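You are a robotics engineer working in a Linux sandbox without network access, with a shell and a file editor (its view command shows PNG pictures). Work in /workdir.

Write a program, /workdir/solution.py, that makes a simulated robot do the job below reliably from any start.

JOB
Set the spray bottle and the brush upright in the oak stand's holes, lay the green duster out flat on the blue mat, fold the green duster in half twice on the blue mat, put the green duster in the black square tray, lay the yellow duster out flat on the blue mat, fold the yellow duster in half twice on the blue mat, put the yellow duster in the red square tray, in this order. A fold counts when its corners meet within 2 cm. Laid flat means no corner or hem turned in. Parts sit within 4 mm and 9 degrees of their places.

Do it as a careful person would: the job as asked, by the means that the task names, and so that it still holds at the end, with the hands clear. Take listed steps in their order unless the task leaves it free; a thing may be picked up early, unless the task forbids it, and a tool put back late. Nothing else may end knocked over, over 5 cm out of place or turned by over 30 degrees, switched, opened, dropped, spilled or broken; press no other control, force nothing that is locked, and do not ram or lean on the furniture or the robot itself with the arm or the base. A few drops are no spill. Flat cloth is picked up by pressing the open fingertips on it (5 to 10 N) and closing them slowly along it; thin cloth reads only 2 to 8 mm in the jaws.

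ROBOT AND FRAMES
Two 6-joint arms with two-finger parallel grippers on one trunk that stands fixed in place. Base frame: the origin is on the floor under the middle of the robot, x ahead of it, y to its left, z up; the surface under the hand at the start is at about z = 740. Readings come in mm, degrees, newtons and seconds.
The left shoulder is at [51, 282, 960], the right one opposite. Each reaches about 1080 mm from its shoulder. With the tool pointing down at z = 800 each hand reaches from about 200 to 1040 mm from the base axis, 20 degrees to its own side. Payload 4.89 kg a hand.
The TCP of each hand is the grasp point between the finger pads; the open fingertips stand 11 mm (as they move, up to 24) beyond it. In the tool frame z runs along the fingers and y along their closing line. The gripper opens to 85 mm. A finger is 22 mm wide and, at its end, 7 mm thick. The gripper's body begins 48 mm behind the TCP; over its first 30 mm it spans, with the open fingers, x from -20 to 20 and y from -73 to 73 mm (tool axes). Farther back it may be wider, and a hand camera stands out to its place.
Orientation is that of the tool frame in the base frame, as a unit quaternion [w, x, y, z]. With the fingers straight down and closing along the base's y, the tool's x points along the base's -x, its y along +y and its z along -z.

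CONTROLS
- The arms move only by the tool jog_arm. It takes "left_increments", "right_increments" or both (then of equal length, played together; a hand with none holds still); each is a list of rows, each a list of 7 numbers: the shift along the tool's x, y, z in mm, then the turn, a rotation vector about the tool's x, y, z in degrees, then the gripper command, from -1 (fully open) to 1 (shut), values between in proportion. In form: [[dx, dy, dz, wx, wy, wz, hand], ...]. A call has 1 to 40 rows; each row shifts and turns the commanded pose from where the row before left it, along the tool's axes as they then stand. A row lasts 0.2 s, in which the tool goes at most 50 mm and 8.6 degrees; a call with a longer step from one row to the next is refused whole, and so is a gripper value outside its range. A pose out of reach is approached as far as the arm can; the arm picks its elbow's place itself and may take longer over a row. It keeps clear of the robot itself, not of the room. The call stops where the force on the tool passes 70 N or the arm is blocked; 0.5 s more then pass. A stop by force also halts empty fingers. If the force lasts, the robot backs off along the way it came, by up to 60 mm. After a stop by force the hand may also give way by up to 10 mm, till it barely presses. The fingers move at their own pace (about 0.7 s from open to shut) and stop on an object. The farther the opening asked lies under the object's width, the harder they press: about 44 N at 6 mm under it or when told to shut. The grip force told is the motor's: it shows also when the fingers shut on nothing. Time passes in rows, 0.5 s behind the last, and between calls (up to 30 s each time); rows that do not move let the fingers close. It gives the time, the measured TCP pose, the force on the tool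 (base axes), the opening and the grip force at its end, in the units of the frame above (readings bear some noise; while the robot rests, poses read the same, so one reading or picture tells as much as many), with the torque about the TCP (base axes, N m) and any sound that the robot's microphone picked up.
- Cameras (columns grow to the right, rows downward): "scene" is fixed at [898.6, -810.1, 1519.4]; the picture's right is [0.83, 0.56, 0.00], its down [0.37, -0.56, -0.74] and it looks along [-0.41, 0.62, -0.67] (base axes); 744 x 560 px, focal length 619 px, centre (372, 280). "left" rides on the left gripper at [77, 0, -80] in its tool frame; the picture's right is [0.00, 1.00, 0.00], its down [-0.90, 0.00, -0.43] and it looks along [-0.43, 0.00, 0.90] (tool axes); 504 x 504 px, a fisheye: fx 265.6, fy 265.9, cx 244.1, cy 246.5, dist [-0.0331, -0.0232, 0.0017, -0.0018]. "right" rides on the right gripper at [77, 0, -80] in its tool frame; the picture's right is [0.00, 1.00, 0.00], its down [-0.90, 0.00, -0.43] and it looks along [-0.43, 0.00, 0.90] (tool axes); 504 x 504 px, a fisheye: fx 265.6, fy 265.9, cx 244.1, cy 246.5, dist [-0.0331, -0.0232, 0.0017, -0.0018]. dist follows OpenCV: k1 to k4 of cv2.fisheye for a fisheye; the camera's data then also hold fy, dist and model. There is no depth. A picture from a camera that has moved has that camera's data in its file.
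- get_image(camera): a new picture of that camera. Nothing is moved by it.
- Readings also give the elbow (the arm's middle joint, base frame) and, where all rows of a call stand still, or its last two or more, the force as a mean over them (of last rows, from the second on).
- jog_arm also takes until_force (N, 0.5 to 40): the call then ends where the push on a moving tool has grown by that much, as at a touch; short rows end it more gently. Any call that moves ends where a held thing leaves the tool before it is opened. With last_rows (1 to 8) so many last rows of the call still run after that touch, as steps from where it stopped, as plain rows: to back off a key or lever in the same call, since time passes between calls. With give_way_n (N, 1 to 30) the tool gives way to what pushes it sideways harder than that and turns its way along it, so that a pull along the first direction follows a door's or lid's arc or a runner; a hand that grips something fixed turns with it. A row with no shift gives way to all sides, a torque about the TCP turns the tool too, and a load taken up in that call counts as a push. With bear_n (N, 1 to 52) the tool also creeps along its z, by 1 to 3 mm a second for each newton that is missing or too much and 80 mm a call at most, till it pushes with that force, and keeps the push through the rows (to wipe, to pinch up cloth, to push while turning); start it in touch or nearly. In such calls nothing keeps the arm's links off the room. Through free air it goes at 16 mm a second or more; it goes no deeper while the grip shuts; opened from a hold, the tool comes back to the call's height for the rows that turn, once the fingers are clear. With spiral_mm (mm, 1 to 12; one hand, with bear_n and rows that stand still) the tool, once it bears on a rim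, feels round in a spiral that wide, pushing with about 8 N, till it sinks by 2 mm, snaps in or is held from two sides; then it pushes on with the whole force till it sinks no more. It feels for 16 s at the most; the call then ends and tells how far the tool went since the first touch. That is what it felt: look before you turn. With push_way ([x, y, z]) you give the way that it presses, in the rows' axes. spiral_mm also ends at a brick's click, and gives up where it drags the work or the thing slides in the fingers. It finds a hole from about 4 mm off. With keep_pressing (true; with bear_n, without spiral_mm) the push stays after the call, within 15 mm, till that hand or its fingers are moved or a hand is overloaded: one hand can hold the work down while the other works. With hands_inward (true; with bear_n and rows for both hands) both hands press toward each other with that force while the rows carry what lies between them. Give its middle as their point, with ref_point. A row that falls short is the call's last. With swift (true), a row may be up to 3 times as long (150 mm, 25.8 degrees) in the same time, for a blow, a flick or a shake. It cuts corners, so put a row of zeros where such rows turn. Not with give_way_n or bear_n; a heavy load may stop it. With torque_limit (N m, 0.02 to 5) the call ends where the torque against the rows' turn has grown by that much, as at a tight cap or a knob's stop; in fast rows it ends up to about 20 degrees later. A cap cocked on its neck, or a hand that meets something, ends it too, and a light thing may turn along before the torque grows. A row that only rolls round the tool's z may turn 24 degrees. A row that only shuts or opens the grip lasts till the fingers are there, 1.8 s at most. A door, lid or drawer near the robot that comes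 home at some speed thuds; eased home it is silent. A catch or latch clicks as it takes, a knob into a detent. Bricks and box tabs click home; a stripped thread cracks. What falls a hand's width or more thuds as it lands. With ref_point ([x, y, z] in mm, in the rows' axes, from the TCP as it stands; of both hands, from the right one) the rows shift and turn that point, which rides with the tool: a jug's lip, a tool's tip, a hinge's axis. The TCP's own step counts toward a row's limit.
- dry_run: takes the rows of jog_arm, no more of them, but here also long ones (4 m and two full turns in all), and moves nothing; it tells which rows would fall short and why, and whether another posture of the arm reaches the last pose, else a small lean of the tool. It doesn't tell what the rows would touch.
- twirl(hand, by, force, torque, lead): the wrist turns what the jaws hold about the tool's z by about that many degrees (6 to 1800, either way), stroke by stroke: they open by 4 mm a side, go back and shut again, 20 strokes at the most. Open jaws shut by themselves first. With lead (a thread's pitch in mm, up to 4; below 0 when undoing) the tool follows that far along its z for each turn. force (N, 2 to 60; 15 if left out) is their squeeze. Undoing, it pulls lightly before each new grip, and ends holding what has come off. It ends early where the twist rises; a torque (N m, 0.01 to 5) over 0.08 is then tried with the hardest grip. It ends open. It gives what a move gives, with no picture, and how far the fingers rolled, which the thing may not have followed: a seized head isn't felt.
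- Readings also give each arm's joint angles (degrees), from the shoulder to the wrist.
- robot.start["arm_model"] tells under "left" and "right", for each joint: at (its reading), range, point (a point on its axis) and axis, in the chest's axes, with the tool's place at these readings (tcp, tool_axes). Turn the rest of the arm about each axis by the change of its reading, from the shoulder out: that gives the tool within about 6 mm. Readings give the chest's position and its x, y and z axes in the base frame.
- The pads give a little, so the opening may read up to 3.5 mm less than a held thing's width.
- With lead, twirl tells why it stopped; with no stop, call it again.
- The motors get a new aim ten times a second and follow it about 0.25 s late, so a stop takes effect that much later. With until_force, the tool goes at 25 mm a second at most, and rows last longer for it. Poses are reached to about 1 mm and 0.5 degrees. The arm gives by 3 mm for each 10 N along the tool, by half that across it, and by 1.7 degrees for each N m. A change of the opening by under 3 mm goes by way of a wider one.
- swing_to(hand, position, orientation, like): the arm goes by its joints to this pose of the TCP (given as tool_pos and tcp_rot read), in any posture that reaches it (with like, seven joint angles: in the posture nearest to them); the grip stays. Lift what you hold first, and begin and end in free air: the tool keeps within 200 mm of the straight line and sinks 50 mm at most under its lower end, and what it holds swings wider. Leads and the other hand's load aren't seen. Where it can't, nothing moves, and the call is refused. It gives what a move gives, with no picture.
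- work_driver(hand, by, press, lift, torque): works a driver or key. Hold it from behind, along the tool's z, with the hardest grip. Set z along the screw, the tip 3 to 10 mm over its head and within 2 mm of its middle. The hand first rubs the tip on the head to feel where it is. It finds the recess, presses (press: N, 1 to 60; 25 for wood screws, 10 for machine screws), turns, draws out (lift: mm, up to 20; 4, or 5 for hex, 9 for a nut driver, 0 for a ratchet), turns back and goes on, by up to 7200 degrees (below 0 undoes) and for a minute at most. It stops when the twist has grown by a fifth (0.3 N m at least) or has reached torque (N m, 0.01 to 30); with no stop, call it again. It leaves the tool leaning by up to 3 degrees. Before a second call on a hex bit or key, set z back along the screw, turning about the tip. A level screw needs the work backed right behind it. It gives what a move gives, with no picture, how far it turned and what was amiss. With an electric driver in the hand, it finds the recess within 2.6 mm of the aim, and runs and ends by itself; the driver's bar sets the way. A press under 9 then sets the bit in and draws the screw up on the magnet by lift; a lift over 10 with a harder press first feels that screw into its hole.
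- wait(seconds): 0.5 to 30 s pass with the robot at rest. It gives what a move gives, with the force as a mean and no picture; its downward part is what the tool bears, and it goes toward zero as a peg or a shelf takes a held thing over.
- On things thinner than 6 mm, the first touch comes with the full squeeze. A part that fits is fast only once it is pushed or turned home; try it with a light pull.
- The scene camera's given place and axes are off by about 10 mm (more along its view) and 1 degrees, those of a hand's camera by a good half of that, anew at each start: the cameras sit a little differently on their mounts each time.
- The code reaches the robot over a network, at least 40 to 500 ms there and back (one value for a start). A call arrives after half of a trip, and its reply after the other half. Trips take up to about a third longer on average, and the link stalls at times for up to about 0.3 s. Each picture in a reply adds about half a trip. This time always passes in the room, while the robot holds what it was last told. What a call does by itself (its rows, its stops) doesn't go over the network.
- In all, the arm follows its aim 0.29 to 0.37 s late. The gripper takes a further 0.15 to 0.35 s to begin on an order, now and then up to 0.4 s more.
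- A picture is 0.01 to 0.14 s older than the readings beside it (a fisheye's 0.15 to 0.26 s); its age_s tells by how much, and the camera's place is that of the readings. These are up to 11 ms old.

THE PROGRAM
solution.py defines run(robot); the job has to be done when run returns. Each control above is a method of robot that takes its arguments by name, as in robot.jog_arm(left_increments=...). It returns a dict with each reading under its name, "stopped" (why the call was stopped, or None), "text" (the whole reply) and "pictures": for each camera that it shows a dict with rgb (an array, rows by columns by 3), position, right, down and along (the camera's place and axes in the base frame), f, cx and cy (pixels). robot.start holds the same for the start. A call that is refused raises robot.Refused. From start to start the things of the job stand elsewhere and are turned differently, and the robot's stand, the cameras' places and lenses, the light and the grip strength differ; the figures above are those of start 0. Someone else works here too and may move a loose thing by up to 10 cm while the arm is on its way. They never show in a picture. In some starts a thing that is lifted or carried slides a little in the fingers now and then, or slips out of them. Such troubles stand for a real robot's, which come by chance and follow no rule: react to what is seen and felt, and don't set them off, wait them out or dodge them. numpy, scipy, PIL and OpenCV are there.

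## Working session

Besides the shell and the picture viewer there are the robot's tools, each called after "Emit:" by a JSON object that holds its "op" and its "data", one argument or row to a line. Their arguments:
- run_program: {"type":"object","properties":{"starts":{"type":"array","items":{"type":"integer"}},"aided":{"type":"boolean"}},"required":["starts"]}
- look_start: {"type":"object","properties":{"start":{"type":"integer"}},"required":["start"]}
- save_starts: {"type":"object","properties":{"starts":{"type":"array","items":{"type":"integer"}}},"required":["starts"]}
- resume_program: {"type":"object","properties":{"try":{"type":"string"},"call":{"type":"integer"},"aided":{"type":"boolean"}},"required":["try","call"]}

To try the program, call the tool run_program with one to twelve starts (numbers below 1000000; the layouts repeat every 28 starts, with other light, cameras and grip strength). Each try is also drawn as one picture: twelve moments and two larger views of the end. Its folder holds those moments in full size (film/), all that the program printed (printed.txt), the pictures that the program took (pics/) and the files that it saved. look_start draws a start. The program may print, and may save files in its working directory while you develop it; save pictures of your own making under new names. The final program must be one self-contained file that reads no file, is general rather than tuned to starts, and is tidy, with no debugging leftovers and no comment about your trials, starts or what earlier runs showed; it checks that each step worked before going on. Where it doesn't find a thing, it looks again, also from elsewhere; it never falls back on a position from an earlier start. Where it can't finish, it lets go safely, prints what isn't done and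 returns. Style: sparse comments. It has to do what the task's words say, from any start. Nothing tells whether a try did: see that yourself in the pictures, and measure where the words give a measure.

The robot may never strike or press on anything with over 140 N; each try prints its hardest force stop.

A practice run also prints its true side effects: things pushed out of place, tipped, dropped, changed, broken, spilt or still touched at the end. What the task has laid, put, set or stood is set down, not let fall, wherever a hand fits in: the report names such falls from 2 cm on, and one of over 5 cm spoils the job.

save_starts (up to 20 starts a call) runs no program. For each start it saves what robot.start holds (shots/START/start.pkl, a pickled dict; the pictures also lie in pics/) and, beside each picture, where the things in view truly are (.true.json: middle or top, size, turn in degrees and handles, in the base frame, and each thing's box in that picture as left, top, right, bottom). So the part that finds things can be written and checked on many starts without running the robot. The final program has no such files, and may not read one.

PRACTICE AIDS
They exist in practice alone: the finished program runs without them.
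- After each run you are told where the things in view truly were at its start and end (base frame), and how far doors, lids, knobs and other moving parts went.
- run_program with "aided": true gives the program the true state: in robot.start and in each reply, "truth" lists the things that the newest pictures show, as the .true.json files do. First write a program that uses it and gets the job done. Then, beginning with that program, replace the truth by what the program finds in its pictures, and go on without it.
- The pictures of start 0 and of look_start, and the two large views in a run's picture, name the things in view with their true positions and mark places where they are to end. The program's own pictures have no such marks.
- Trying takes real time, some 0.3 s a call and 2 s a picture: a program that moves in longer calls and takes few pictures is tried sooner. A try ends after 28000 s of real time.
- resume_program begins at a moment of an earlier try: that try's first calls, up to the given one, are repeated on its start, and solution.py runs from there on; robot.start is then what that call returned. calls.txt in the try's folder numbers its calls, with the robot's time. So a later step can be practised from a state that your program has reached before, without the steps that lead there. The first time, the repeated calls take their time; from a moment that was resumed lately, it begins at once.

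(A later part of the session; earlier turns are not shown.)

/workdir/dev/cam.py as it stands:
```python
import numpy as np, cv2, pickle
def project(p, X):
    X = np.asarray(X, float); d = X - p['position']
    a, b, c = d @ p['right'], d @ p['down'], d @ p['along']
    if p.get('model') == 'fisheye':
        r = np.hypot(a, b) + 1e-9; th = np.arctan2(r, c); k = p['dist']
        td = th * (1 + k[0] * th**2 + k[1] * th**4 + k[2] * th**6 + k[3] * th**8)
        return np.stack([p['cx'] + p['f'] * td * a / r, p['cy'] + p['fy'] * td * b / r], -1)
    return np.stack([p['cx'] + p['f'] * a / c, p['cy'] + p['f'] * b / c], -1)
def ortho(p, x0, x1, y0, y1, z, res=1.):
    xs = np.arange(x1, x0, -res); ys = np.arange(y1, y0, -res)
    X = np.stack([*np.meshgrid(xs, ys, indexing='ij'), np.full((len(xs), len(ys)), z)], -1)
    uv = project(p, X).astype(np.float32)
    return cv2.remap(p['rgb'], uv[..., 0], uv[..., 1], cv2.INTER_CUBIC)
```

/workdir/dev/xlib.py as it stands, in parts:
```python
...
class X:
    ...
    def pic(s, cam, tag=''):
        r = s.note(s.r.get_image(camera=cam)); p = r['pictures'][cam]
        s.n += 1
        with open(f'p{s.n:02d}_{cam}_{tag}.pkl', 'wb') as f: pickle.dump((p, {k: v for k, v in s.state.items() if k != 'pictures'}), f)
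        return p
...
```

View /workdir/v/m.png

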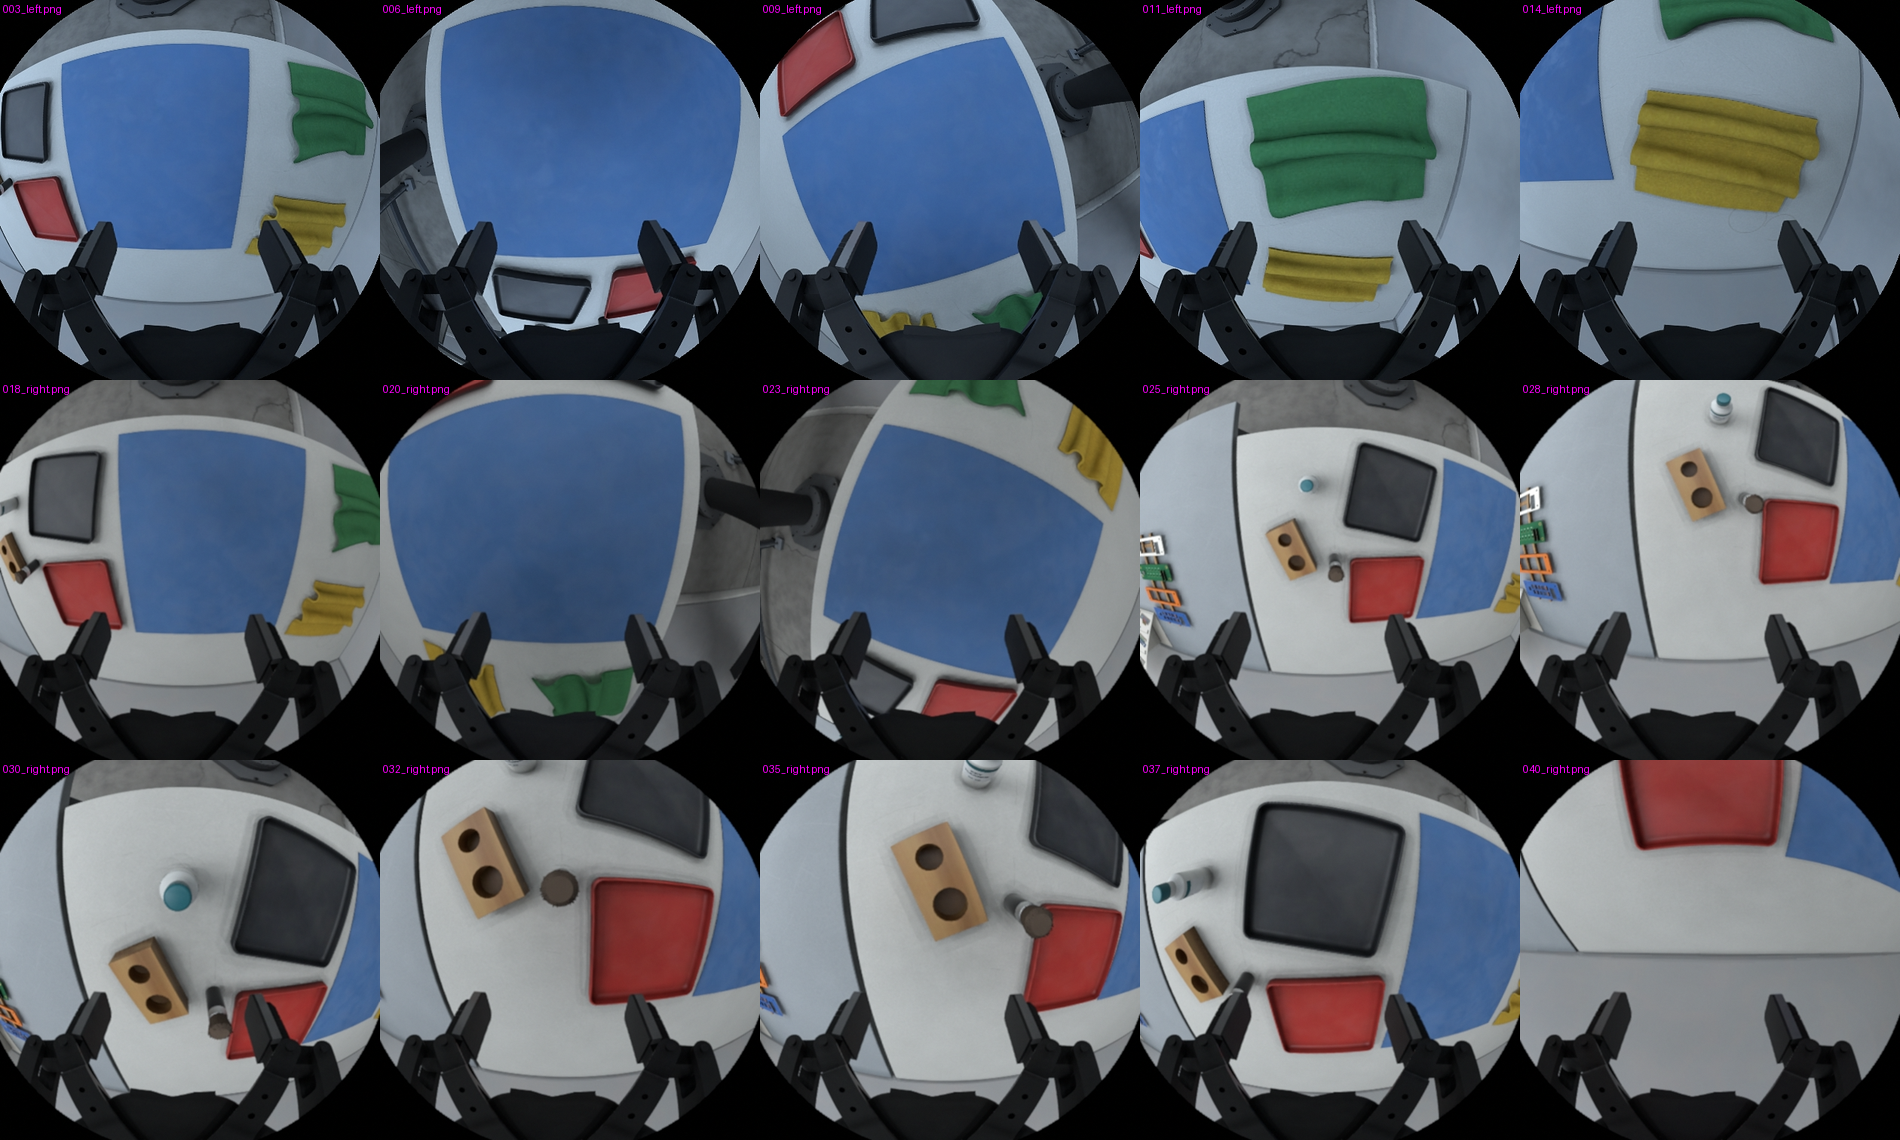

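```bash
cd /workdir/dev; cat > colstat.py <<'E'
import glob, pickle, json, numpy as np, cv2
from cam import project
np.set_printoptions(precision=2, suppress=True, linewidth=200)
def white(rgb):
    m = rgb.min(2).astype(float); t = np.percentile(m, 92)
    return np.median(rgb[m >= t], 0)
def samp(p, X, W):
    uv = project(p, np.array(X, float)).round().astype(int)
    px = p['rgb'][uv[1]-2:uv[1]+3, uv[0]-2:uv[0]+3].reshape(-1, 3).mean(0) / W
    h = cv2.cvtColor(np.float32([[px]]), cv2.COLOR_RGB2HSV)[0, 0]
    return '%3d %.2f %.2f' % tuple(h)
for d in sorted(glob.glob('../runs/009*')):
    T = json.load(open(d + '/truth.json')); P = {f.split('/')[-1][:-4]: pickle.load(open(f, 'rb'))[0] for f in sorted(glob.glob(d + '/*.pkl'))}
    K = list(P); WL = white(P[K[0]]['rgb']); WR = white(P[K[5]]['rgb'])
    print(d[-8:], WL, WR, [int(white(P[k]['rgb'])[1]) for k in K])
    top = lambda n, z: [*T[n]['centre'][:2], z]
    print('  matL', samp(P[K[0]], T['blue mat']['top'], WL), '| matR', samp(P[K[5]], T['blue mat']['top'], WR), '| green', samp(P[K[3]], np.array(T['green duster']['centre'])-[60,0,0], WL), '| yellow', samp(P[K[4]], T['yellow duster']['centre'], WL))
    print('  cap', samp(P[K[10]], top('spray bottle', 840), WR), '| brush', samp(P[K[11]], top('dusting brush', 821), WR), '| oak', samp(P[K[12]], top('oak stand', 772), WR), '| black', samp(P[K[13]], T['duster tray black']['top'], WR), '| red', samp(P[K[9]], T['duster tray red']['top'], WR))
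E
python3 colstat.py; python3 - <<'E'
from PIL import Image
import glob
M=Image.new('RGB',(7*280,4*210))
for i in range(28):
    im=Image.open(glob.glob(f'/workdir/shots/{i}/pics/*scene.png')[0]).resize((280,210)); M.paste(im,(280*(i%7),210*(i//7)))
M.save('/workdir/v/m.png')
E
```

```text
9_start0 [202. 209. 207.] [207. 214. 213.] [209, 215, 203, 202, 183, 214, 185, 175, 210, 213, 228, 214, 224, 223, 227]
  matL 214 0.50 0.86 | matR 214 0.52 0.78 | green 135 0.46 0.60 | yellow  43 0.72 0.67
  cap 190 0.49 0.68 | brush  23 0.23 0.44 | oak  32 0.41 0.77 | black 224 0.09 0.40 | red   1 0.67 0.82
9_start1 [156. 176. 194.] [169. 173. 174.] [176, 169, 170, 176, 164, 173, 145, 155, 195, 191, 189, 181, 189, 197, 181]
  matL 215 0.51 0.85 | matR 216 0.52 0.75 | green 138 0.47 0.60 | yellow  43 0.73 0.61
  cap 191 0.52 0.63 | brush  24 0.23 0.44 | oak  27 0.46 0.79 | black 224 0.09 0.39 | red   2 0.65 0.90
_start13 [179. 184. 182.] [203. 202. 199.] [184, 196, 184, 177, 178, 202, 183, 184, 190, 201, 214, 230, 205, 216, 202]
  matL 215 0.50 0.87 | matR 216 0.52 0.74 | green 135 0.46 0.58 | yellow  44 0.71 0.78
  cap 190 0.53 0.61 | brush  24 0.23 0.49 | oak  30 0.40 0.88 | black 231 0.08 0.33 | red   2 0.65 0.82
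_start18 [136. 138. 138.] [166. 175. 170.] [138, 153, 136, 144, 148, 175, 158, 158, 183, 182, 188, 194, 163, 194, 163]
  matL 214 0.51 0.89 | matR 215 0.53 0.75 | green 136 0.48 0.63 | yellow  43 0.73 0.81
  cap 190 0.55 0.59 | brush  23 0.23 0.47 | oak  30 0.46 0.74 | black 225 0.08 0.35 | red   2 0.68 0.83
_start23 [181. 197. 198.] [197. 213. 214.] [197, 194, 212, 188, 204, 213, 192, 179, 203, 206, 215, 226, 220, 227, 201]
  matL 214 0.51 0.87 | matR 215 0.53 0.75 | green 137 0.47 0.59 | yellow  43 0.70 0.82
  cap 191 0.49 0.61 | brush  24 0.21 0.46 | oak  32 0.43 0.83 | black 223 0.11 0.35 | red   1 0.66 0.80
9_start3 [206. 206. 207.] [223. 226. 226.] [206, 207, 189, 184, 173, 226, 196, 187, 229, 224, 225, 213, 214, 225, 227]
  matL 215 0.50 0.86 | matR 216 0.52 0.75 | green 137 0.46 0.54 | yellow  43 0.70 0.62
  cap 192 0.43 0.64 | brush  24 0.23 0.41 | oak  31 0.44 0.77 | black 231 0.09 0.33 | red   2 0.66 0.81
```

View /workdir/v/m.png

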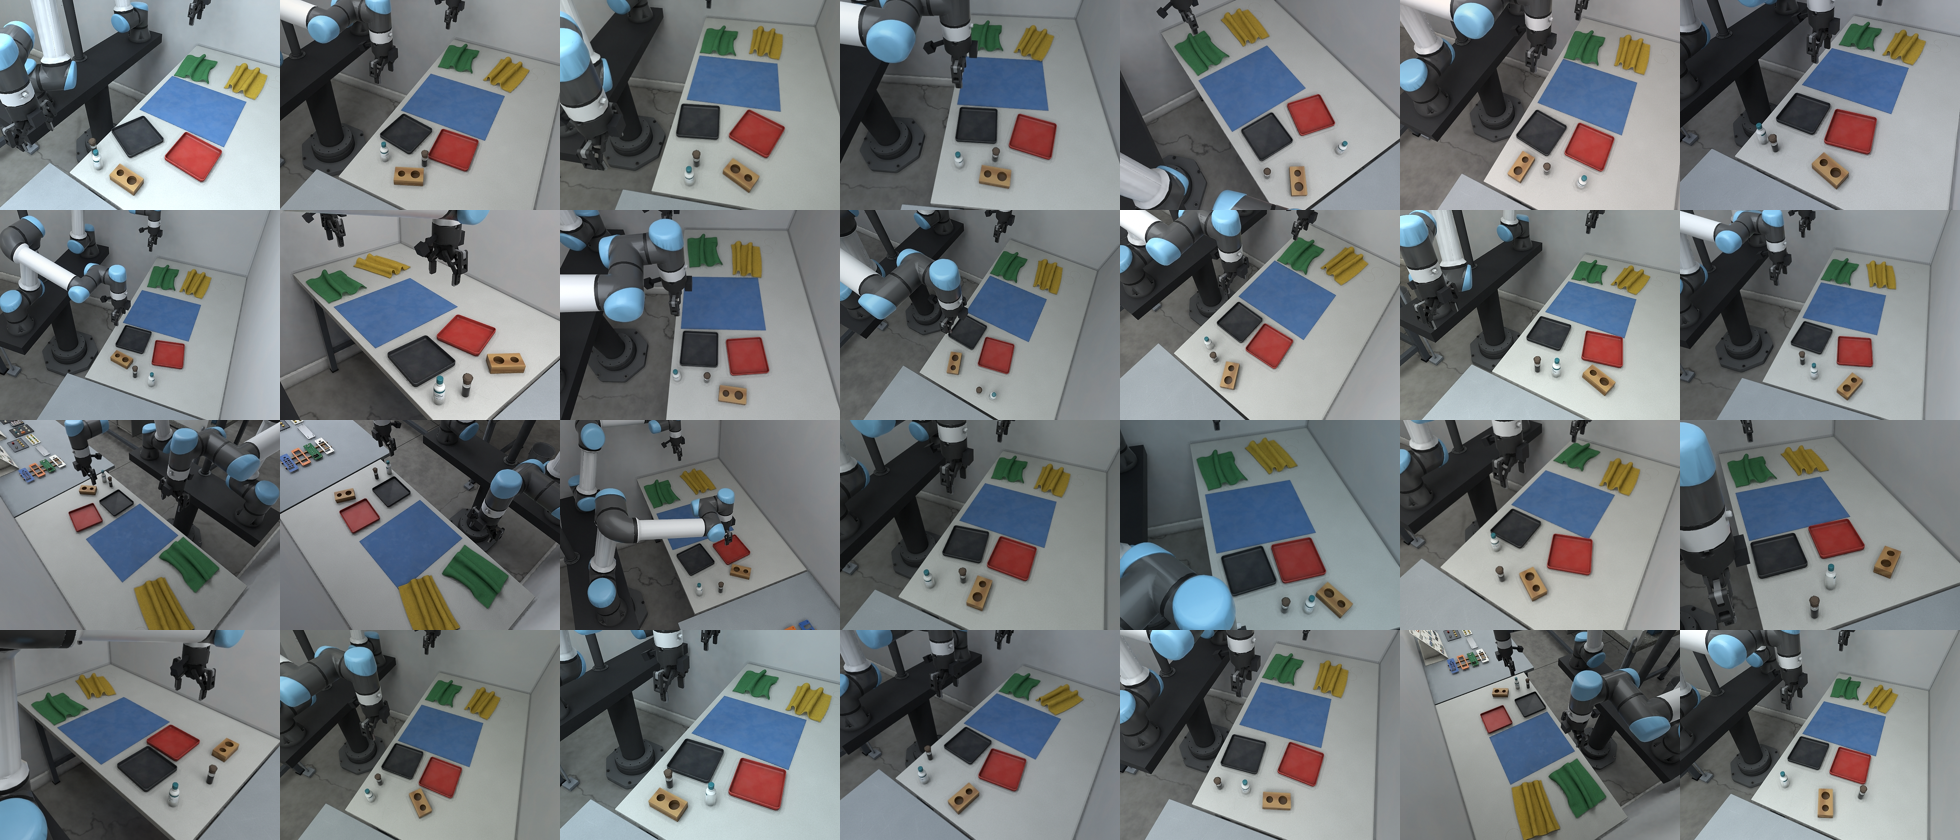

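```bash
cd /workdir/dev; cat > p1_base.py <<'E'
"""Seats the spray bottle and the brush, then lays out, folds and stows both dusters."""
import cv2
import numpy as np
from scipy.optimize import least_squares
from scipy.spatial.transform import Rotation

TABLE, MAT = 740.0, 742.0
HANDS = ("left", "right")
SIDE = {"left": 1, "right": -1}
LENS = np.array([77.0, 0.0, -80.0])
UP = np.array([0.0, 0.0, 1.0])


class Unfinished(Exception):
    pass


# ---------------------------------------------------------------- geometry

def unit(v):
    v = np.asarray(v, float)
    return v / (np.linalg.norm(v) + 1e-12)


def dist(a, b):
    return float(np.linalg.norm(np.subtract(a, b)))


def heading(v):
    return float(np.degrees(np.arctan2(v[1], v[0])))


def toward(a):
    return np.array([np.cos(np.radians(a)), np.sin(np.radians(a))])


def perp(v):
    return np.array([-v[1], v[0]])


def wrap(a, period=360):
    return (a + period / 2) % period - period / 2


def at(xy, z):
    return np.array([xy[0], xy[1], z], float)


def turn(v):
    return Rotation.from_rotvec(np.asarray(v, float), degrees=True).as_matrix()


def rotvec(R):
    return Rotation.from_matrix(R).as_rotvec(degrees=True)


def down(yaw=0.0):
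    return turn([0, 0, yaw]) @ np.diag([-1.0, 1.0, -1.0])


def lean(R, way, angle):
    """Tilts the fingers toward a level direction."""
    return turn(np.array([way[1], -way[0], 0.0]) * angle) @ R


def tip(width):
    """How far the fingertips stand beyond the TCP."""
    return float(np.interp(width, [0, 20, 35, 50, 70, 85], [24, 23.7, 22.5, 20.3, 16, 11]))


def posture(hand, p, R):
    """The arm's stretch (817 is straight) and the place of its first wrist joint."""
    s = SIDE[hand]
    base = np.array([60.0, 420.0 * s, 960.0])
    centre = p - 242 * R[:, 2]
    d = centre - base
    a = np.arctan2(d[1], d[0]) + s * np.arcsin(min(1.0, 133.5 / np.hypot(d[0], d[1])))
    ahead, across = np.array([np.cos(a), np.sin(a), 0]), np.array([-np.sin(a), np.cos(a), 0])
    wrist = centre - 100 * unit(np.cross(R[:, 2], across)) + s * 127 * across
    return float(np.hypot((wrist - base) @ ahead, wrist[2] - base[2])), wrist


E
cat > p2_vision.py <<'E'
# ------------------------------------------------------------------ vision

COLOURS = {  # hue from, hue to, least saturation, least value
    "blue": (203, 232, 0.30, 0.25), "green": (105, 168, 0.22, 0.08), "yellow": (36.5, 62, 0.42, 0.12),
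    "red": (345, 372, 0.42, 0.15), "oak": (18, 38, 0.27, 0.15), "teal": (172, 203, 0.27, 0.20),
}


class View:
    """One hand-camera picture with its pose, corrected for the camera's seat on its mount."""

    def __init__(self, pic, mount, tint=None):
        self.pic = pic
        self.place(mount)
        rgb = cv2.GaussianBlur(pic["rgb"].astype(np.float32), (0, 0), 0.7)
        rows, cols = np.indices(rgb.shape[:2])
        self.clear = (np.hypot(cols - pic["cx"], rows - pic["cy"]) < 250)
        if tint is None:
            low = rgb.min(2)
            tint = np.median(rgb[low >= np.percentile(low, 92)], 0)
        self.tint = tint / tint.mean()
        rgb /= self.tint
        self.rgb = (rgb / np.percentile(rgb.min(2), 96)).astype(np.float32)

    def place(self, mount):
        axes = np.column_stack([self.pic[k] for k in ("right", "down", "along")])
        self.pos = np.asarray(self.pic["position"], float) + axes @ mount[:3]
        self.axes = axes @ turn(mount[3:])

    def bend(self, a):
        k = self.pic["dist"]
        return a * (1 + a**2 * (k[0] + a**2 * (k[1] + a**2 * (k[2] + a**2 * k[3]))))

    def pixel(self, points):
        c = (np.asarray(points, float) - self.pos) @ self.axes
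        r = np.hypot(c[..., 0], c[..., 1]) + 1e-9
        k = self.bend(np.minimum(np.arctan2(r, c[..., 2]), 1.4)) / r
        p = self.pic
        return np.stack([p["cx"] + p["f"] * k * c[..., 0], p["cy"] + p["fy"] * k * c[..., 1]], -1)

    def rays(self, uv):
        """Directions in the camera's own axes."""
        p, uv = self.pic, np.asarray(uv, float)
        x, y = (uv[..., 0] - p["cx"]) / p["f"], (uv[..., 1] - p["cy"]) / p["fy"]
        r = np.hypot(x, y) + 1e-9
        angles = np.linspace(0, 1.4, 400)
        a = np.interp(r, self.bend(angles), angles)
        return np.stack([np.sin(a) * x / r, np.sin(a) * y / r, np.cos(a)], -1)

    def hit(self, rays, z):
        d = rays @ self.axes.T
        return self.pos[:2] + d[..., :2] * ((z - self.pos[2]) / np.minimum(d[..., 2], -1e-3))[..., None]

    def sample(self, points, image=None):
        uv = self.pixel(points).astype(np.float32)
        flat = uv.reshape(-1, uv.shape[-2], 2)
        out = cv2.remap(self.rgb if image is None else image, flat[..., 0], flat[..., 1], cv2.INTER_LINEAR)
        return out.reshape(uv.shape[:-1] + out.shape[2:])


def hsv(rgb):
    return np.moveaxis(cv2.cvtColor(np.ascontiguousarray(rgb, np.float32), cv2.COLOR_RGB2HSV), -1, 0)


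def coloured(rgb, name):
    h, s, v = hsv(rgb)
    if name == "black":
        return (v > 0.02) & (v < 0.55) & ((s < 0.25) | (v < 0.2))
    if name == "brown":
        return (h > 5) & (h < 42) & (s > 0.13) & (s < 0.36) & (v > 0.15) & (v < 0.62)
    h0, h1, s0, v0 = COLOURS[name]
    return ((h - h0) % 360 < h1 - h0) & (s > s0) & (v > v0)


def disc(r):
    return cv2.getStructuringElement(cv2.MORPH_ELLIPSE, (2 * int(r) + 1,) * 2)


def tidy(mask, gaps=1, specks=1):
    m = cv2.morphologyEx(mask.astype(np.uint8), cv2.MORPH_CLOSE, disc(gaps))
    return cv2.morphologyEx(m, cv2.MORPH_OPEN, disc(specks))


def outlines(mask):
    """Outer contours as (column, row) arrays, the largest first."""
    found = cv2.findContours(mask.astype(np.uint8), cv2.RETR_EXTERNAL, cv2.CHAIN_APPROX_NONE)[0]
    return [c[:, 0] for c in sorted(found, key=cv2.contourArea, reverse=True)]


def mat_rim(view):
    """Rays to the mat's edge, where it borders on the bare table."""
    rgb = cv2.resize(view.rgb, None, fx=2, fy=2, interpolation=cv2.INTER_LINEAR)
    _, s, v = hsv(rgb)
    blue = tidy(coloured(rgb, "blue"), 2, 4) > 0
    if blue.sum() < 20000:
        return np.zeros((0, 3))
    edge = tidy((cv2.dilate(blue.astype(np.uint8), disc(4)) > 0) & (s > 0.55 * np.median(s[blue])), 1, 1)
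    other = (v < 0.45) | ((s > 0.3) & ~coloured(rgb, "blue"))
    other = cv2.dilate(tidy(other, 1, 2), disc(10))
    c = outlines(edge)[0][::4]
    c = c[(other[c[:, 1], c[:, 0]] == 0) & (c.min(1) > 8) & (c.max(1) < len(rgb) - 8)]
    uv = (c - 0.5) / 2
    return view.rays(uv[view.clear[uv[:, 1].astype(int), uv[:, 0].astype(int)]])


def calibrate(views):
    """Fits both cameras' mounts and the mat's rectangle to the mat's edges in all views."""
    rims = [(h, v, mat_rim(v)) for h in HANDS for v in views[h]]
    rims = [r for r in rims if len(r[2]) > 60]
    if any(sum(h == g for g, _, _ in rims) < 2 for h in HANDS):
        return None
    (x, y), size, yaw = cv2.minAreaRect(np.float32(np.vstack([v.hit(r, MAT) for _, v, r in rims])))
    if abs(wrap(yaw, 180)) > 45:
        size = size[::-1]

    def misfit(q):
        u = toward(q[14])
        out = [q[:12] / np.tile([6, 6, 6, 0.7, 0.7, 0.7], 2)]
        for h, v, rays in rims:
            v.place(q[:6] if h == "left" else q[6:12])
            p = v.hit(rays, MAT)
            d = p - q[12:14]
            off = np.maximum(abs(d @ u) - q[15], abs(d @ perp(u)) - q[16])
            height = v.pos[2] - MAT
            out.append(off * 150 * height / (height**2 + ((p - v.pos[:2])**2).sum(1)))
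        return np.concatenate(out)

    q = np.r_[np.zeros(12), x, y, wrap(yaw, 90), np.divide(size, 2) - 6]
    for scale in (3.0, 0.4):
        fit = least_squares(misfit, q, loss="soft_l1", f_scale=scale, max_nfev=25)
        q = fit.x
    misfit(q)
    if np.median(abs(fit.fun)) > 0.5:
        return None
    return {"left": q[:6], "right": q[6:12]}, q[12:14], q[15:17], np.median(abs(fit.fun))


E
cat > t_cal.py <<'E'
import glob, pickle, json, time
exec(open('p1_base.py').read() + open('p2_vision.py').read())
np.set_printoptions(precision=2, suppress=True, linewidth=200)
out = {}
for d in sorted(glob.glob('../runs/009*')):
    T = json.load(open(d + '/truth.json')); P = {f.split('/')[-1][:-4]: pickle.load(open(f, 'rb'))[0] for f in sorted(glob.glob(d + '/*.pkl'))}
    t = time.time()
    V = {h: [View(p, np.zeros(6)) for k, p in P.items() if h in k and 'cal' in k] for h in HANDS}
    m, c, s, e = calibrate(V)
    print(d[-8:], m['left'], m['right'], c - T['blue mat']['top'][:2], s, round(e, 2), round(time.time() - t, 1))
    out[d] = m, {h: V[h][0].tint for h in HANDS}
pickle.dump(out, open('cal.pkl', 'wb'))
E
python3 t_cal.py
```

```text
9_start0 [ 1.8  -0.64  8.33 -0.06  0.08 -0.28] [-2.91  5.82 -0.76 -0.01  0.01 -0.13] [-0.57  0.13] [208.76 168.92] 0.09 1.1
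9_start1 [-1.76  2.75  6.59 -0.49  0.2   0.25] [ 4.17 -5.53 -0.14 -0.03  0.09 -0.55] [ 0.38 -0.49] [208.85 168.85] 0.09 0.9
_start13 [  6.06  -1.14 -16.53  -0.27  -0.    -0.08] [ 6.12 -0.33  1.45  0.49 -0.03 -0.17] [ 0.35 -1.05] [209.27 169.17] 0.09 1.0
_start18 [ 6.77  4.62 -0.54  0.32 -0.37  0.44] [ 6.19  3.33  4.72  0.03 -0.59 -0.06] [-0.06 -0.27] [208.41 168.56] 0.09 1.0
_start23 [-0.98  0.11 -2.59  0.1   0.24 -0.15] [-2.62 -5.9  -9.45 -0.56  0.01 -0.23] [-0.53  0.09] [207.8  168.26] 0.13 0.9
9_start3 [-1.12 -3.44 -2.69  0.18  0.03  0.04] [-2.85  1.07 -6.48 -0.46 -0.22  0.86] [ 0.28 -0.06] [208.74 168.76] 0.08 0.9
```

```bash
cd /workdir/dev; cat >> p2_vision.py <<'E'
class Chart:
    """A view redrawn as a plan of one level: columns run along x, rows along y."""

    def __init__(self, view, centre, reach, z, step=1.0):
        self.step, self.origin = step, np.asarray(centre[:2], float) - reach
        marks = np.arange(0, 2 * reach + step, step)
        self.xy = self.origin + np.stack(np.meshgrid(marks, marks), -1)
        points = np.dstack([self.xy, np.full(self.xy.shape[:2], z)])
        self.seen = view.sample(points, view.clear.astype(np.float32)) > 0.99
        self.rgb = view.sample(points) * self.seen[..., None]

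    def place(self, cells):
        return self.origin + np.asarray(cells) * self.step

    def mask(self, name):
        return coloured(self.rgb, name)

    def shapes(self, mask):
        return [self.place(c) for c in outlines(mask)]


E
cat > t_ortho.py <<'E'
import glob, pickle, json, time
from PIL import Image
exec(open('p1_base.py').read() + open('p2_vision.py').read())
cal = pickle.load(open('cal.pkl', 'rb')); rows = []
for d in sorted(glob.glob('../runs/009*')):
    T = json.load(open(d + '/truth.json')); P = {f.split('/')[-1][:-4]: pickle.load(open(f, 'rb'))[0] for f in sorted(glob.glob(d + '/*.pkl'))}
    K = list(P); m, tint = cal[d]; row = []
    for k, n, z, r in ((10, 'spray bottle', 840, 30), (11, 'dusting brush', 821, 30), (12, 'oak stand', 772, 75), (8, 'spray bottle', 840, 60), (8, 'dusting brush', 821, 60)):
        c = Chart(View(P[K[k]], m['right'], tint['right']), T[n]['centre'], r, z, r / 150)
        im = np.uint8(np.clip(c.rgb * 220, 0, 255))[:300, :300].copy(); im[150, 145:156] = im[145:156, 150] = (255, 0, 255); row.append(im)
    rows.append(np.vstack(row))
Image.fromarray(np.hstack(rows)).save('../v/m.png')
E
python3 t_ortho.py
```

```text
(no output)
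```

View /workdir/v/m.png

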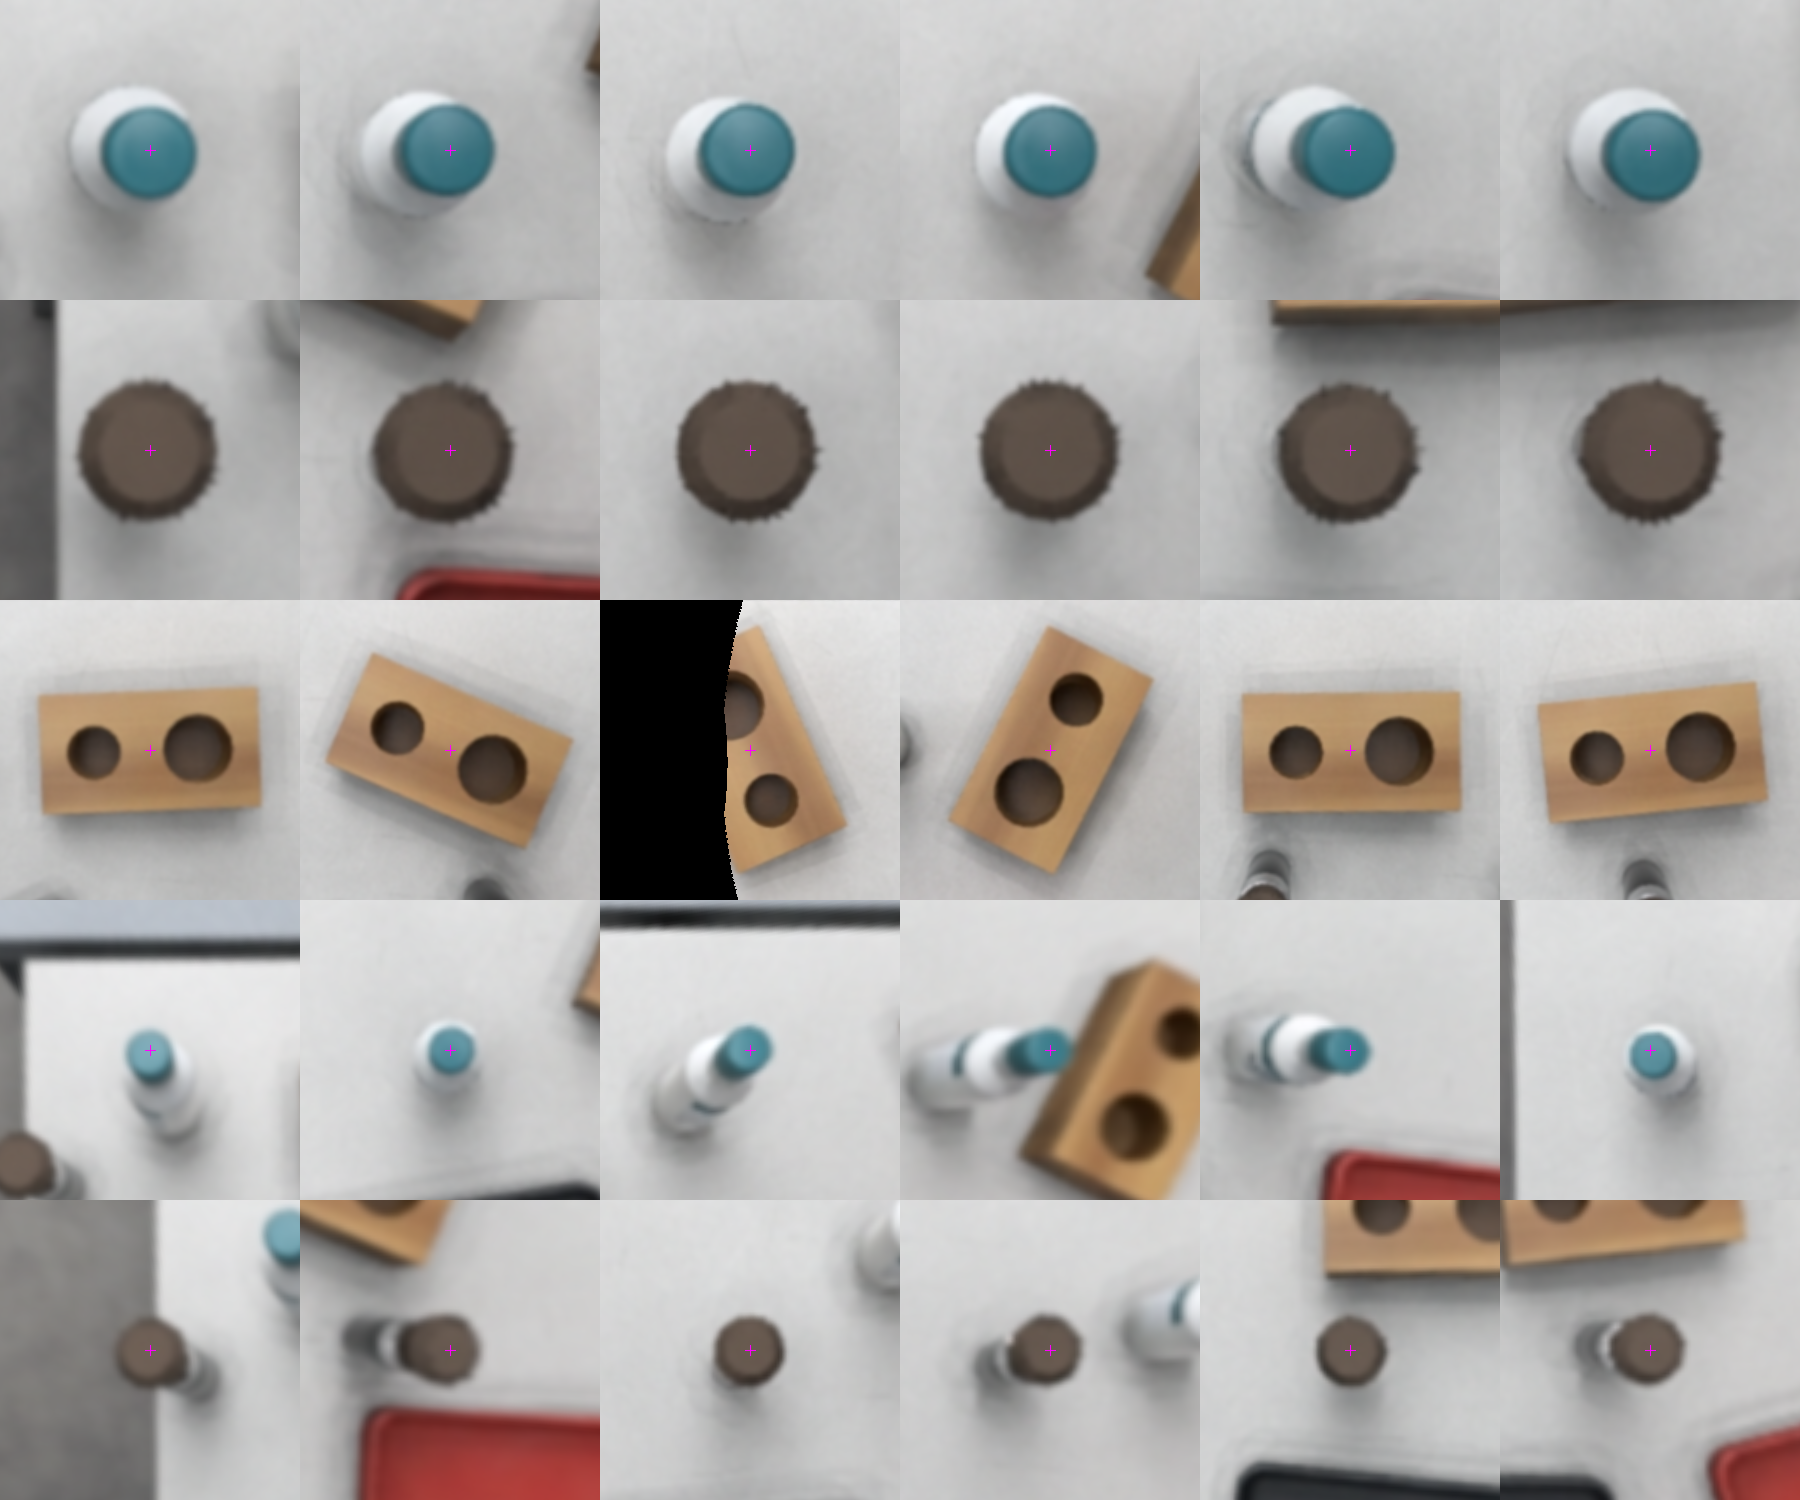

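```bash
cd /workdir/dev; cat >> p2_vision.py <<'E'
def box_distance(p, a, b):
    return np.maximum(abs(p[..., 0]) - a, abs(p[..., 1]) - b)


def stand_distance(p):
    d = box_distance(p, 55, 30)
    for item in ITEMS.values():
        d = np.maximum(d, item["bore"] - np.hypot(p[..., 0] - item["hole"], p[..., 1]))
    return d


def local(points, centre, yaw):
    u = toward(yaw)
    return (points - centre) @ np.column_stack([u, perp(u)])


def match(chart, mask, shape, reach, period):
    """Centre, yaw and score of a flat shape, given by its signed distance, in a mask."""
    k = int(round(2.5 / chart.step))
    small = cv2.blur(np.float32(mask) - 0.5 * chart.seen, (k, k))[::k, ::k] * 2
    n = int(reach / (k * chart.step))
    marks = np.arange(-n, n + 1) * k * chart.step
    grid = np.stack(np.meshgrid(marks, marks), -1)
    small = np.pad(small, n).astype(np.float32)
    best = (-1e9,)
    for yaw in np.arange(0, period, 5.0):
        d = shape(local(grid, 0, yaw))
        pattern = np.float32(np.clip(-d / 2, -1, 1) * (d < 12))
        _, score, _, cell = cv2.minMaxLoc(cv2.matchTemplate(small, pattern, cv2.TM_CCORR) / abs(pattern).sum())
        best = max(best, (score, yaw, cell))
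    score, yaw, cell = best
    q = np.r_[chart.place(np.multiply(cell, k)), yaw, 0]
    if score > 0.3:
        cells = np.vstack(cv2.findContours(np.uint8(mask), cv2.RETR_LIST, cv2.CHAIN_APPROX_NONE)[0])[:, 0]
        inside = cv2.erode(np.uint8(chart.seen), disc(2), borderValue=0)[cells[:, 1], cells[:, 0]] > 0
        edge = chart.place(cells[inside])
        for near in (5.0, 2.5):
            edge = edge[abs(shape(local(edge, q[:2], q[2]))) < near]
            if len(edge) < 40:
                return q[:2], q[2], 0.0
            q = least_squares(lambda q: shape(local(edge, q[:2], q[2])) - q[3], q, loss="cauchy", f_scale=near / 5).x
    return q[:2], q[2], score


def find_stand(view, near, reach):
    chart = Chart(view, near, reach, STAND_TOP, 0.5 if reach < 200 else 1.25)
    oak = tidy(chart.mask("oak"), 1, 2) > 0
    if oak.sum() * chart.step**2 < 1200:
        return None
    warmth = chart.rgb[..., 0] - chart.rgb[..., 2]
    face = tidy(oak & (warmth > 0.68 * np.percentile(warmth[oak], 70)), 1, 1)
    centre, yaw, score = match(chart, face, stand_distance, 76, 360)
    return (centre, yaw) if score > 0.45 else None


def find_tray(view, colour, near, reach):
    chart = Chart(view, near, reach, TRAY_RIM, 1.25)
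    centre, yaw, score = match(chart, tidy(chart.mask(colour), 3, 3), lambda p: box_distance(p, 85, 85), 135, 90)
    return (centre, wrap(yaw, 90)) if score > 0.78 else None


def find_tops(view, item, near, reach, z):
    """Places of an upright item's round top, supposed at height z, the likeliest first."""
    r = item["crown"]
    chart = Chart(view, near, reach, z, 0.4 if reach < 100 else 1.0)
    mask = tidy(chart.mask(item["colour"]), 1, 0.55 * r / chart.step)
    found = []
    for rim in chart.shapes(mask):
        size = cv2.contourArea(np.float32(rim)) / (np.pi * r * r)
        if not 0.55 < size < 3.2:
            continue
        away = rim.mean(0) - view.pos[:2]
        slant = np.linalg.norm(away) / (view.pos[2] - z)
        away = unit(away)
        c = rim.mean(0) + away * (((rim - rim.mean(0)) @ away).max() - r)
        arc = rim[(rim - c) @ away > (-0.1 * r if slant > 0.1 else -3 * r)]
        fit = least_squares(lambda q: np.r_[np.linalg.norm(arc - q[:2], axis=1) - q[2], 3 * (q[2] - r)],
                            np.r_[c, r], loss="soft_l1", f_scale=0.5)
        flaw = np.mean(abs(fit.fun)) + abs(fit.x[2] - r) / 2
        if flaw < 1.6:
            found.append((flaw, fit.x[:2]))
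    return [c for _, c in sorted(found, key=lambda f: f[0])]


E
python3 - <<'E'
import re
s=open('/workdir/dev/p1_base.py').read()
s=s.replace('TABLE, MAT = 740.0, 742.0\n','''TABLE, MAT, TRAY_RIM, STAND_TOP = 740.0, 742.0, 760.0, 772.0
ITEMS = {  # sizes are radii; "hole" is the hole's place along the stand
    "spray bottle": dict(colour="teal", height=100.0, top=99.0, crown=9.0, body=16.0, grip=66.0, hole=24.0, bore=17.3),
    "brush": dict(colour="brown", height=81.0, top=78.0, crown=14.0, body=14.5, grip=57.0, hole=-28.0, bore=13.3),
}
''')
open('/workdir/dev/p1_base.py','w').write(s)
E
cat > t_find.py <<'E'
import glob, pickle, json, time
exec(open('p1_base.py').read() + open('p2_vision.py').read())
np.set_printoptions(precision=1, suppress=True, linewidth=200)
cal = pickle.load(open('cal.pkl', 'rb'))
for d in sorted(glob.glob('../runs/009*')):
    T = json.load(open(d + '/truth.json')); P = {f.split('/')[-1][:-4]: pickle.load(open(f, 'rb'))[0] for f in sorted(glob.glob(d + '/*.pkl'))}
    K = list(P); m, tint = cal[d]; V = [View(P[k], m['right'], tint['right']) for k in K]; mid = np.array(T['blue mat']['top'][:2]) + [0, -400]
    print(d[-8:]); t = time.time()
    c0 = np.array(T['oak stand']['centre'][:2]); o = ' stand '
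    for k, near, r in ((8, mid, 330), (9, mid, 330), (10, c0, 150), (11, c0, 150), (12, c0, 150)):
        f = find_stand(V[k], near, r); o += ' -' if f is None else f' {f[0] - c0}{wrap(f[1] - T["oak stand"]["yaw"]):.0f}'
    print(o)
    for n, tn, kk in (('spray bottle', 'spray bottle', 10), ('brush', 'dusting brush', 11)):
        c0 = np.array(T[tn]['centre'][:2]); o = ' ' + n
        for k, near, r in ((8, mid, 330), (9, mid, 330), (kk, c0, 60), (12, c0, 60)):
            o += ' |' + ''.join(str(c - c0) for c in find_tops(V[k], ITEMS[n], near, r, TABLE + ITEMS[n]['top']))
        print(o)
    for col, kk in (('black', 13), ('red', 14)):
        t0 = T['duster tray ' + col]; c0 = np.array(t0['top'][:2]); o = ' ' + col
        for k, near, r in ((8, mid, 380), (9, mid, 380), (kk, c0, 200)):
            f = find_tray(V[k], col, near, r); o += ' -' if f is None else f' {f[0] - c0}{wrap(f[1] - t0["yaw"], 90):.0f}'
        print(o)
    print(' ', round(time.time() - t, 1))
import numpy as np
S = [pickle.load(open(f'../shots/{i}/start.pkl', 'rb')) for i in range(28)]
for h in HANDS: a = np.array([s[h + '_tool_pos'] for s in S]); print(h, a.min(0), a.max(0), set(tuple(s[h + '_tcp_rot']) for s in S))
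E
python3 t_find.py
```

```text
9_start0
 stand  [-1.9  0.9]180 [-0.1  0.6]-180 [-0.9 -0.2]180 [-1.4 -0.2]180 [-0.1  0.2]180
 spray bottle |[-0.3  2.4] | |[0.  0.6] |
 brush |[-1.5  0.6] |[212.5 -25.3] |[-0.3  0.2] |
 black [-0.9  0.4]0 [ 4.1 -1.5]0 [-0.3  1.5]0
 red [-4.2 -0.8]0 [-1.  -3.1]0 [-0.3  1.4]0
  3.6
9_start1
 stand  [-0.9  0.1]-180 [0.1 0.1]-180 [-1.5  0.2]-180 [-0.8  1. ]-180 [-0.8  0.2]-180
 spray bottle |[0.4 0.4] |[ 1.  -0.5] |[-0.2 -0. ] |
 brush |[-1.1 -0.2] |[-0.5 -0.5] |[-1.3  0.4] |[-1.6 -0.8]
 black [ 0.3 -0.8]0 [ 2.2 -2.7]0 [0.3 1.2]0
 red [-4.3 -1.6]-0 [-1.1 -3.1]0 -
  2.7
_start13
 stand  [-2.6 -2.2]-179 [-0.9 -0.6]-180 [-0.8 -1. ]-180 [-2.1 -2.1]-180 [-1.4 -0.7]180
 spray bottle |[-0.3 -0.6] |[1.  1.4] |[-0.3  0.1] |
 brush |[-0.6  0.5] |[1.9 0.8] |[-0.5 -0. ] |
 black [ 0.1 -1.1]0 [ 2.3 -1.8]0 [-0.1  0.4]0
 red [-5.8 -2.3]-0 [-0.1 -1.4]-0 -
  3.1
_start18
 stand  [-2.  -2.3]-180 [-1.1 -1.9]180 [-0.7 -1.1]-180 [-1.1 -1.3]-180 [ 0.3 -0.3]-180
 spray bottle |[-0.  -0.2] |[-0.1 -0.1] |[0.2 0.4] |
 brush |[-0.6 -0.2] |[ 0.6 -0.7] |[-0.2  0.1] |
 black [ 0.4 -1.6]0 - [0.8 0.4]-0
 red [-3.3 -2.2]0 [ 0.7 -3.7]0 [-0.1  0. ]0
  3.4
_start23
 stand  [0.1 1.2]-179 [1.8 0.5]-179 [1.6 1.8]-179 [0.5 1.5]-179 [0.6 0.9]-179
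 spray bottle |[-1.1  0.2] |[-0.6 -0.8] |[-0.1  0.4] |
 brush |[0.4 0.5] |[ 80.1 -62.1][ 1.8 -0.8] |[-0.2  0.5] |[ 0.5 -0.6]
 black [ 0.3 -1.1]-0 [ 0.7 -3.8]-0 [0.6 0.9]-0
 red [-6.9 -1.1]0 [-2.1 -2.6]0 -
  3.5
9_start3
 stand  [-0.2  0.2]-180 [0.9 0.9]-180 [-0.1 -0.5]180 [0.5 0.7]180 [1.2 0.9]-180
 spray bottle |[1.3 2.4] |[7.7 2. ] |[0.8 1.2] |
 brush |[ 0.  -0.5] |[1.2 0.2][ 27.  -72.6] |[0.3 0.1] |[1.5 0.1]
 black [2.2 0.4]-0 [ 1.3 -1.2]-1 [0.8 1.8]-1
 red [-1.7 -2.1]-1 [ 1.  -0.9]-1 [0.4 1.2]-1
  3.4
left [497.5 139.3 992.6] [ 702.7  370.9 1090.5] {(0.0, 0.0, 1.0, 0.0)}
right [ 392.3 -639.4 1002.8] [ 686.6 -190.9 1093.1] {(0.0, 0.0, 1.0, -0.001), (0.0, 0.0, 1.0, 0.0), (0.001, 0.0, 1.0, -0.002)}
```

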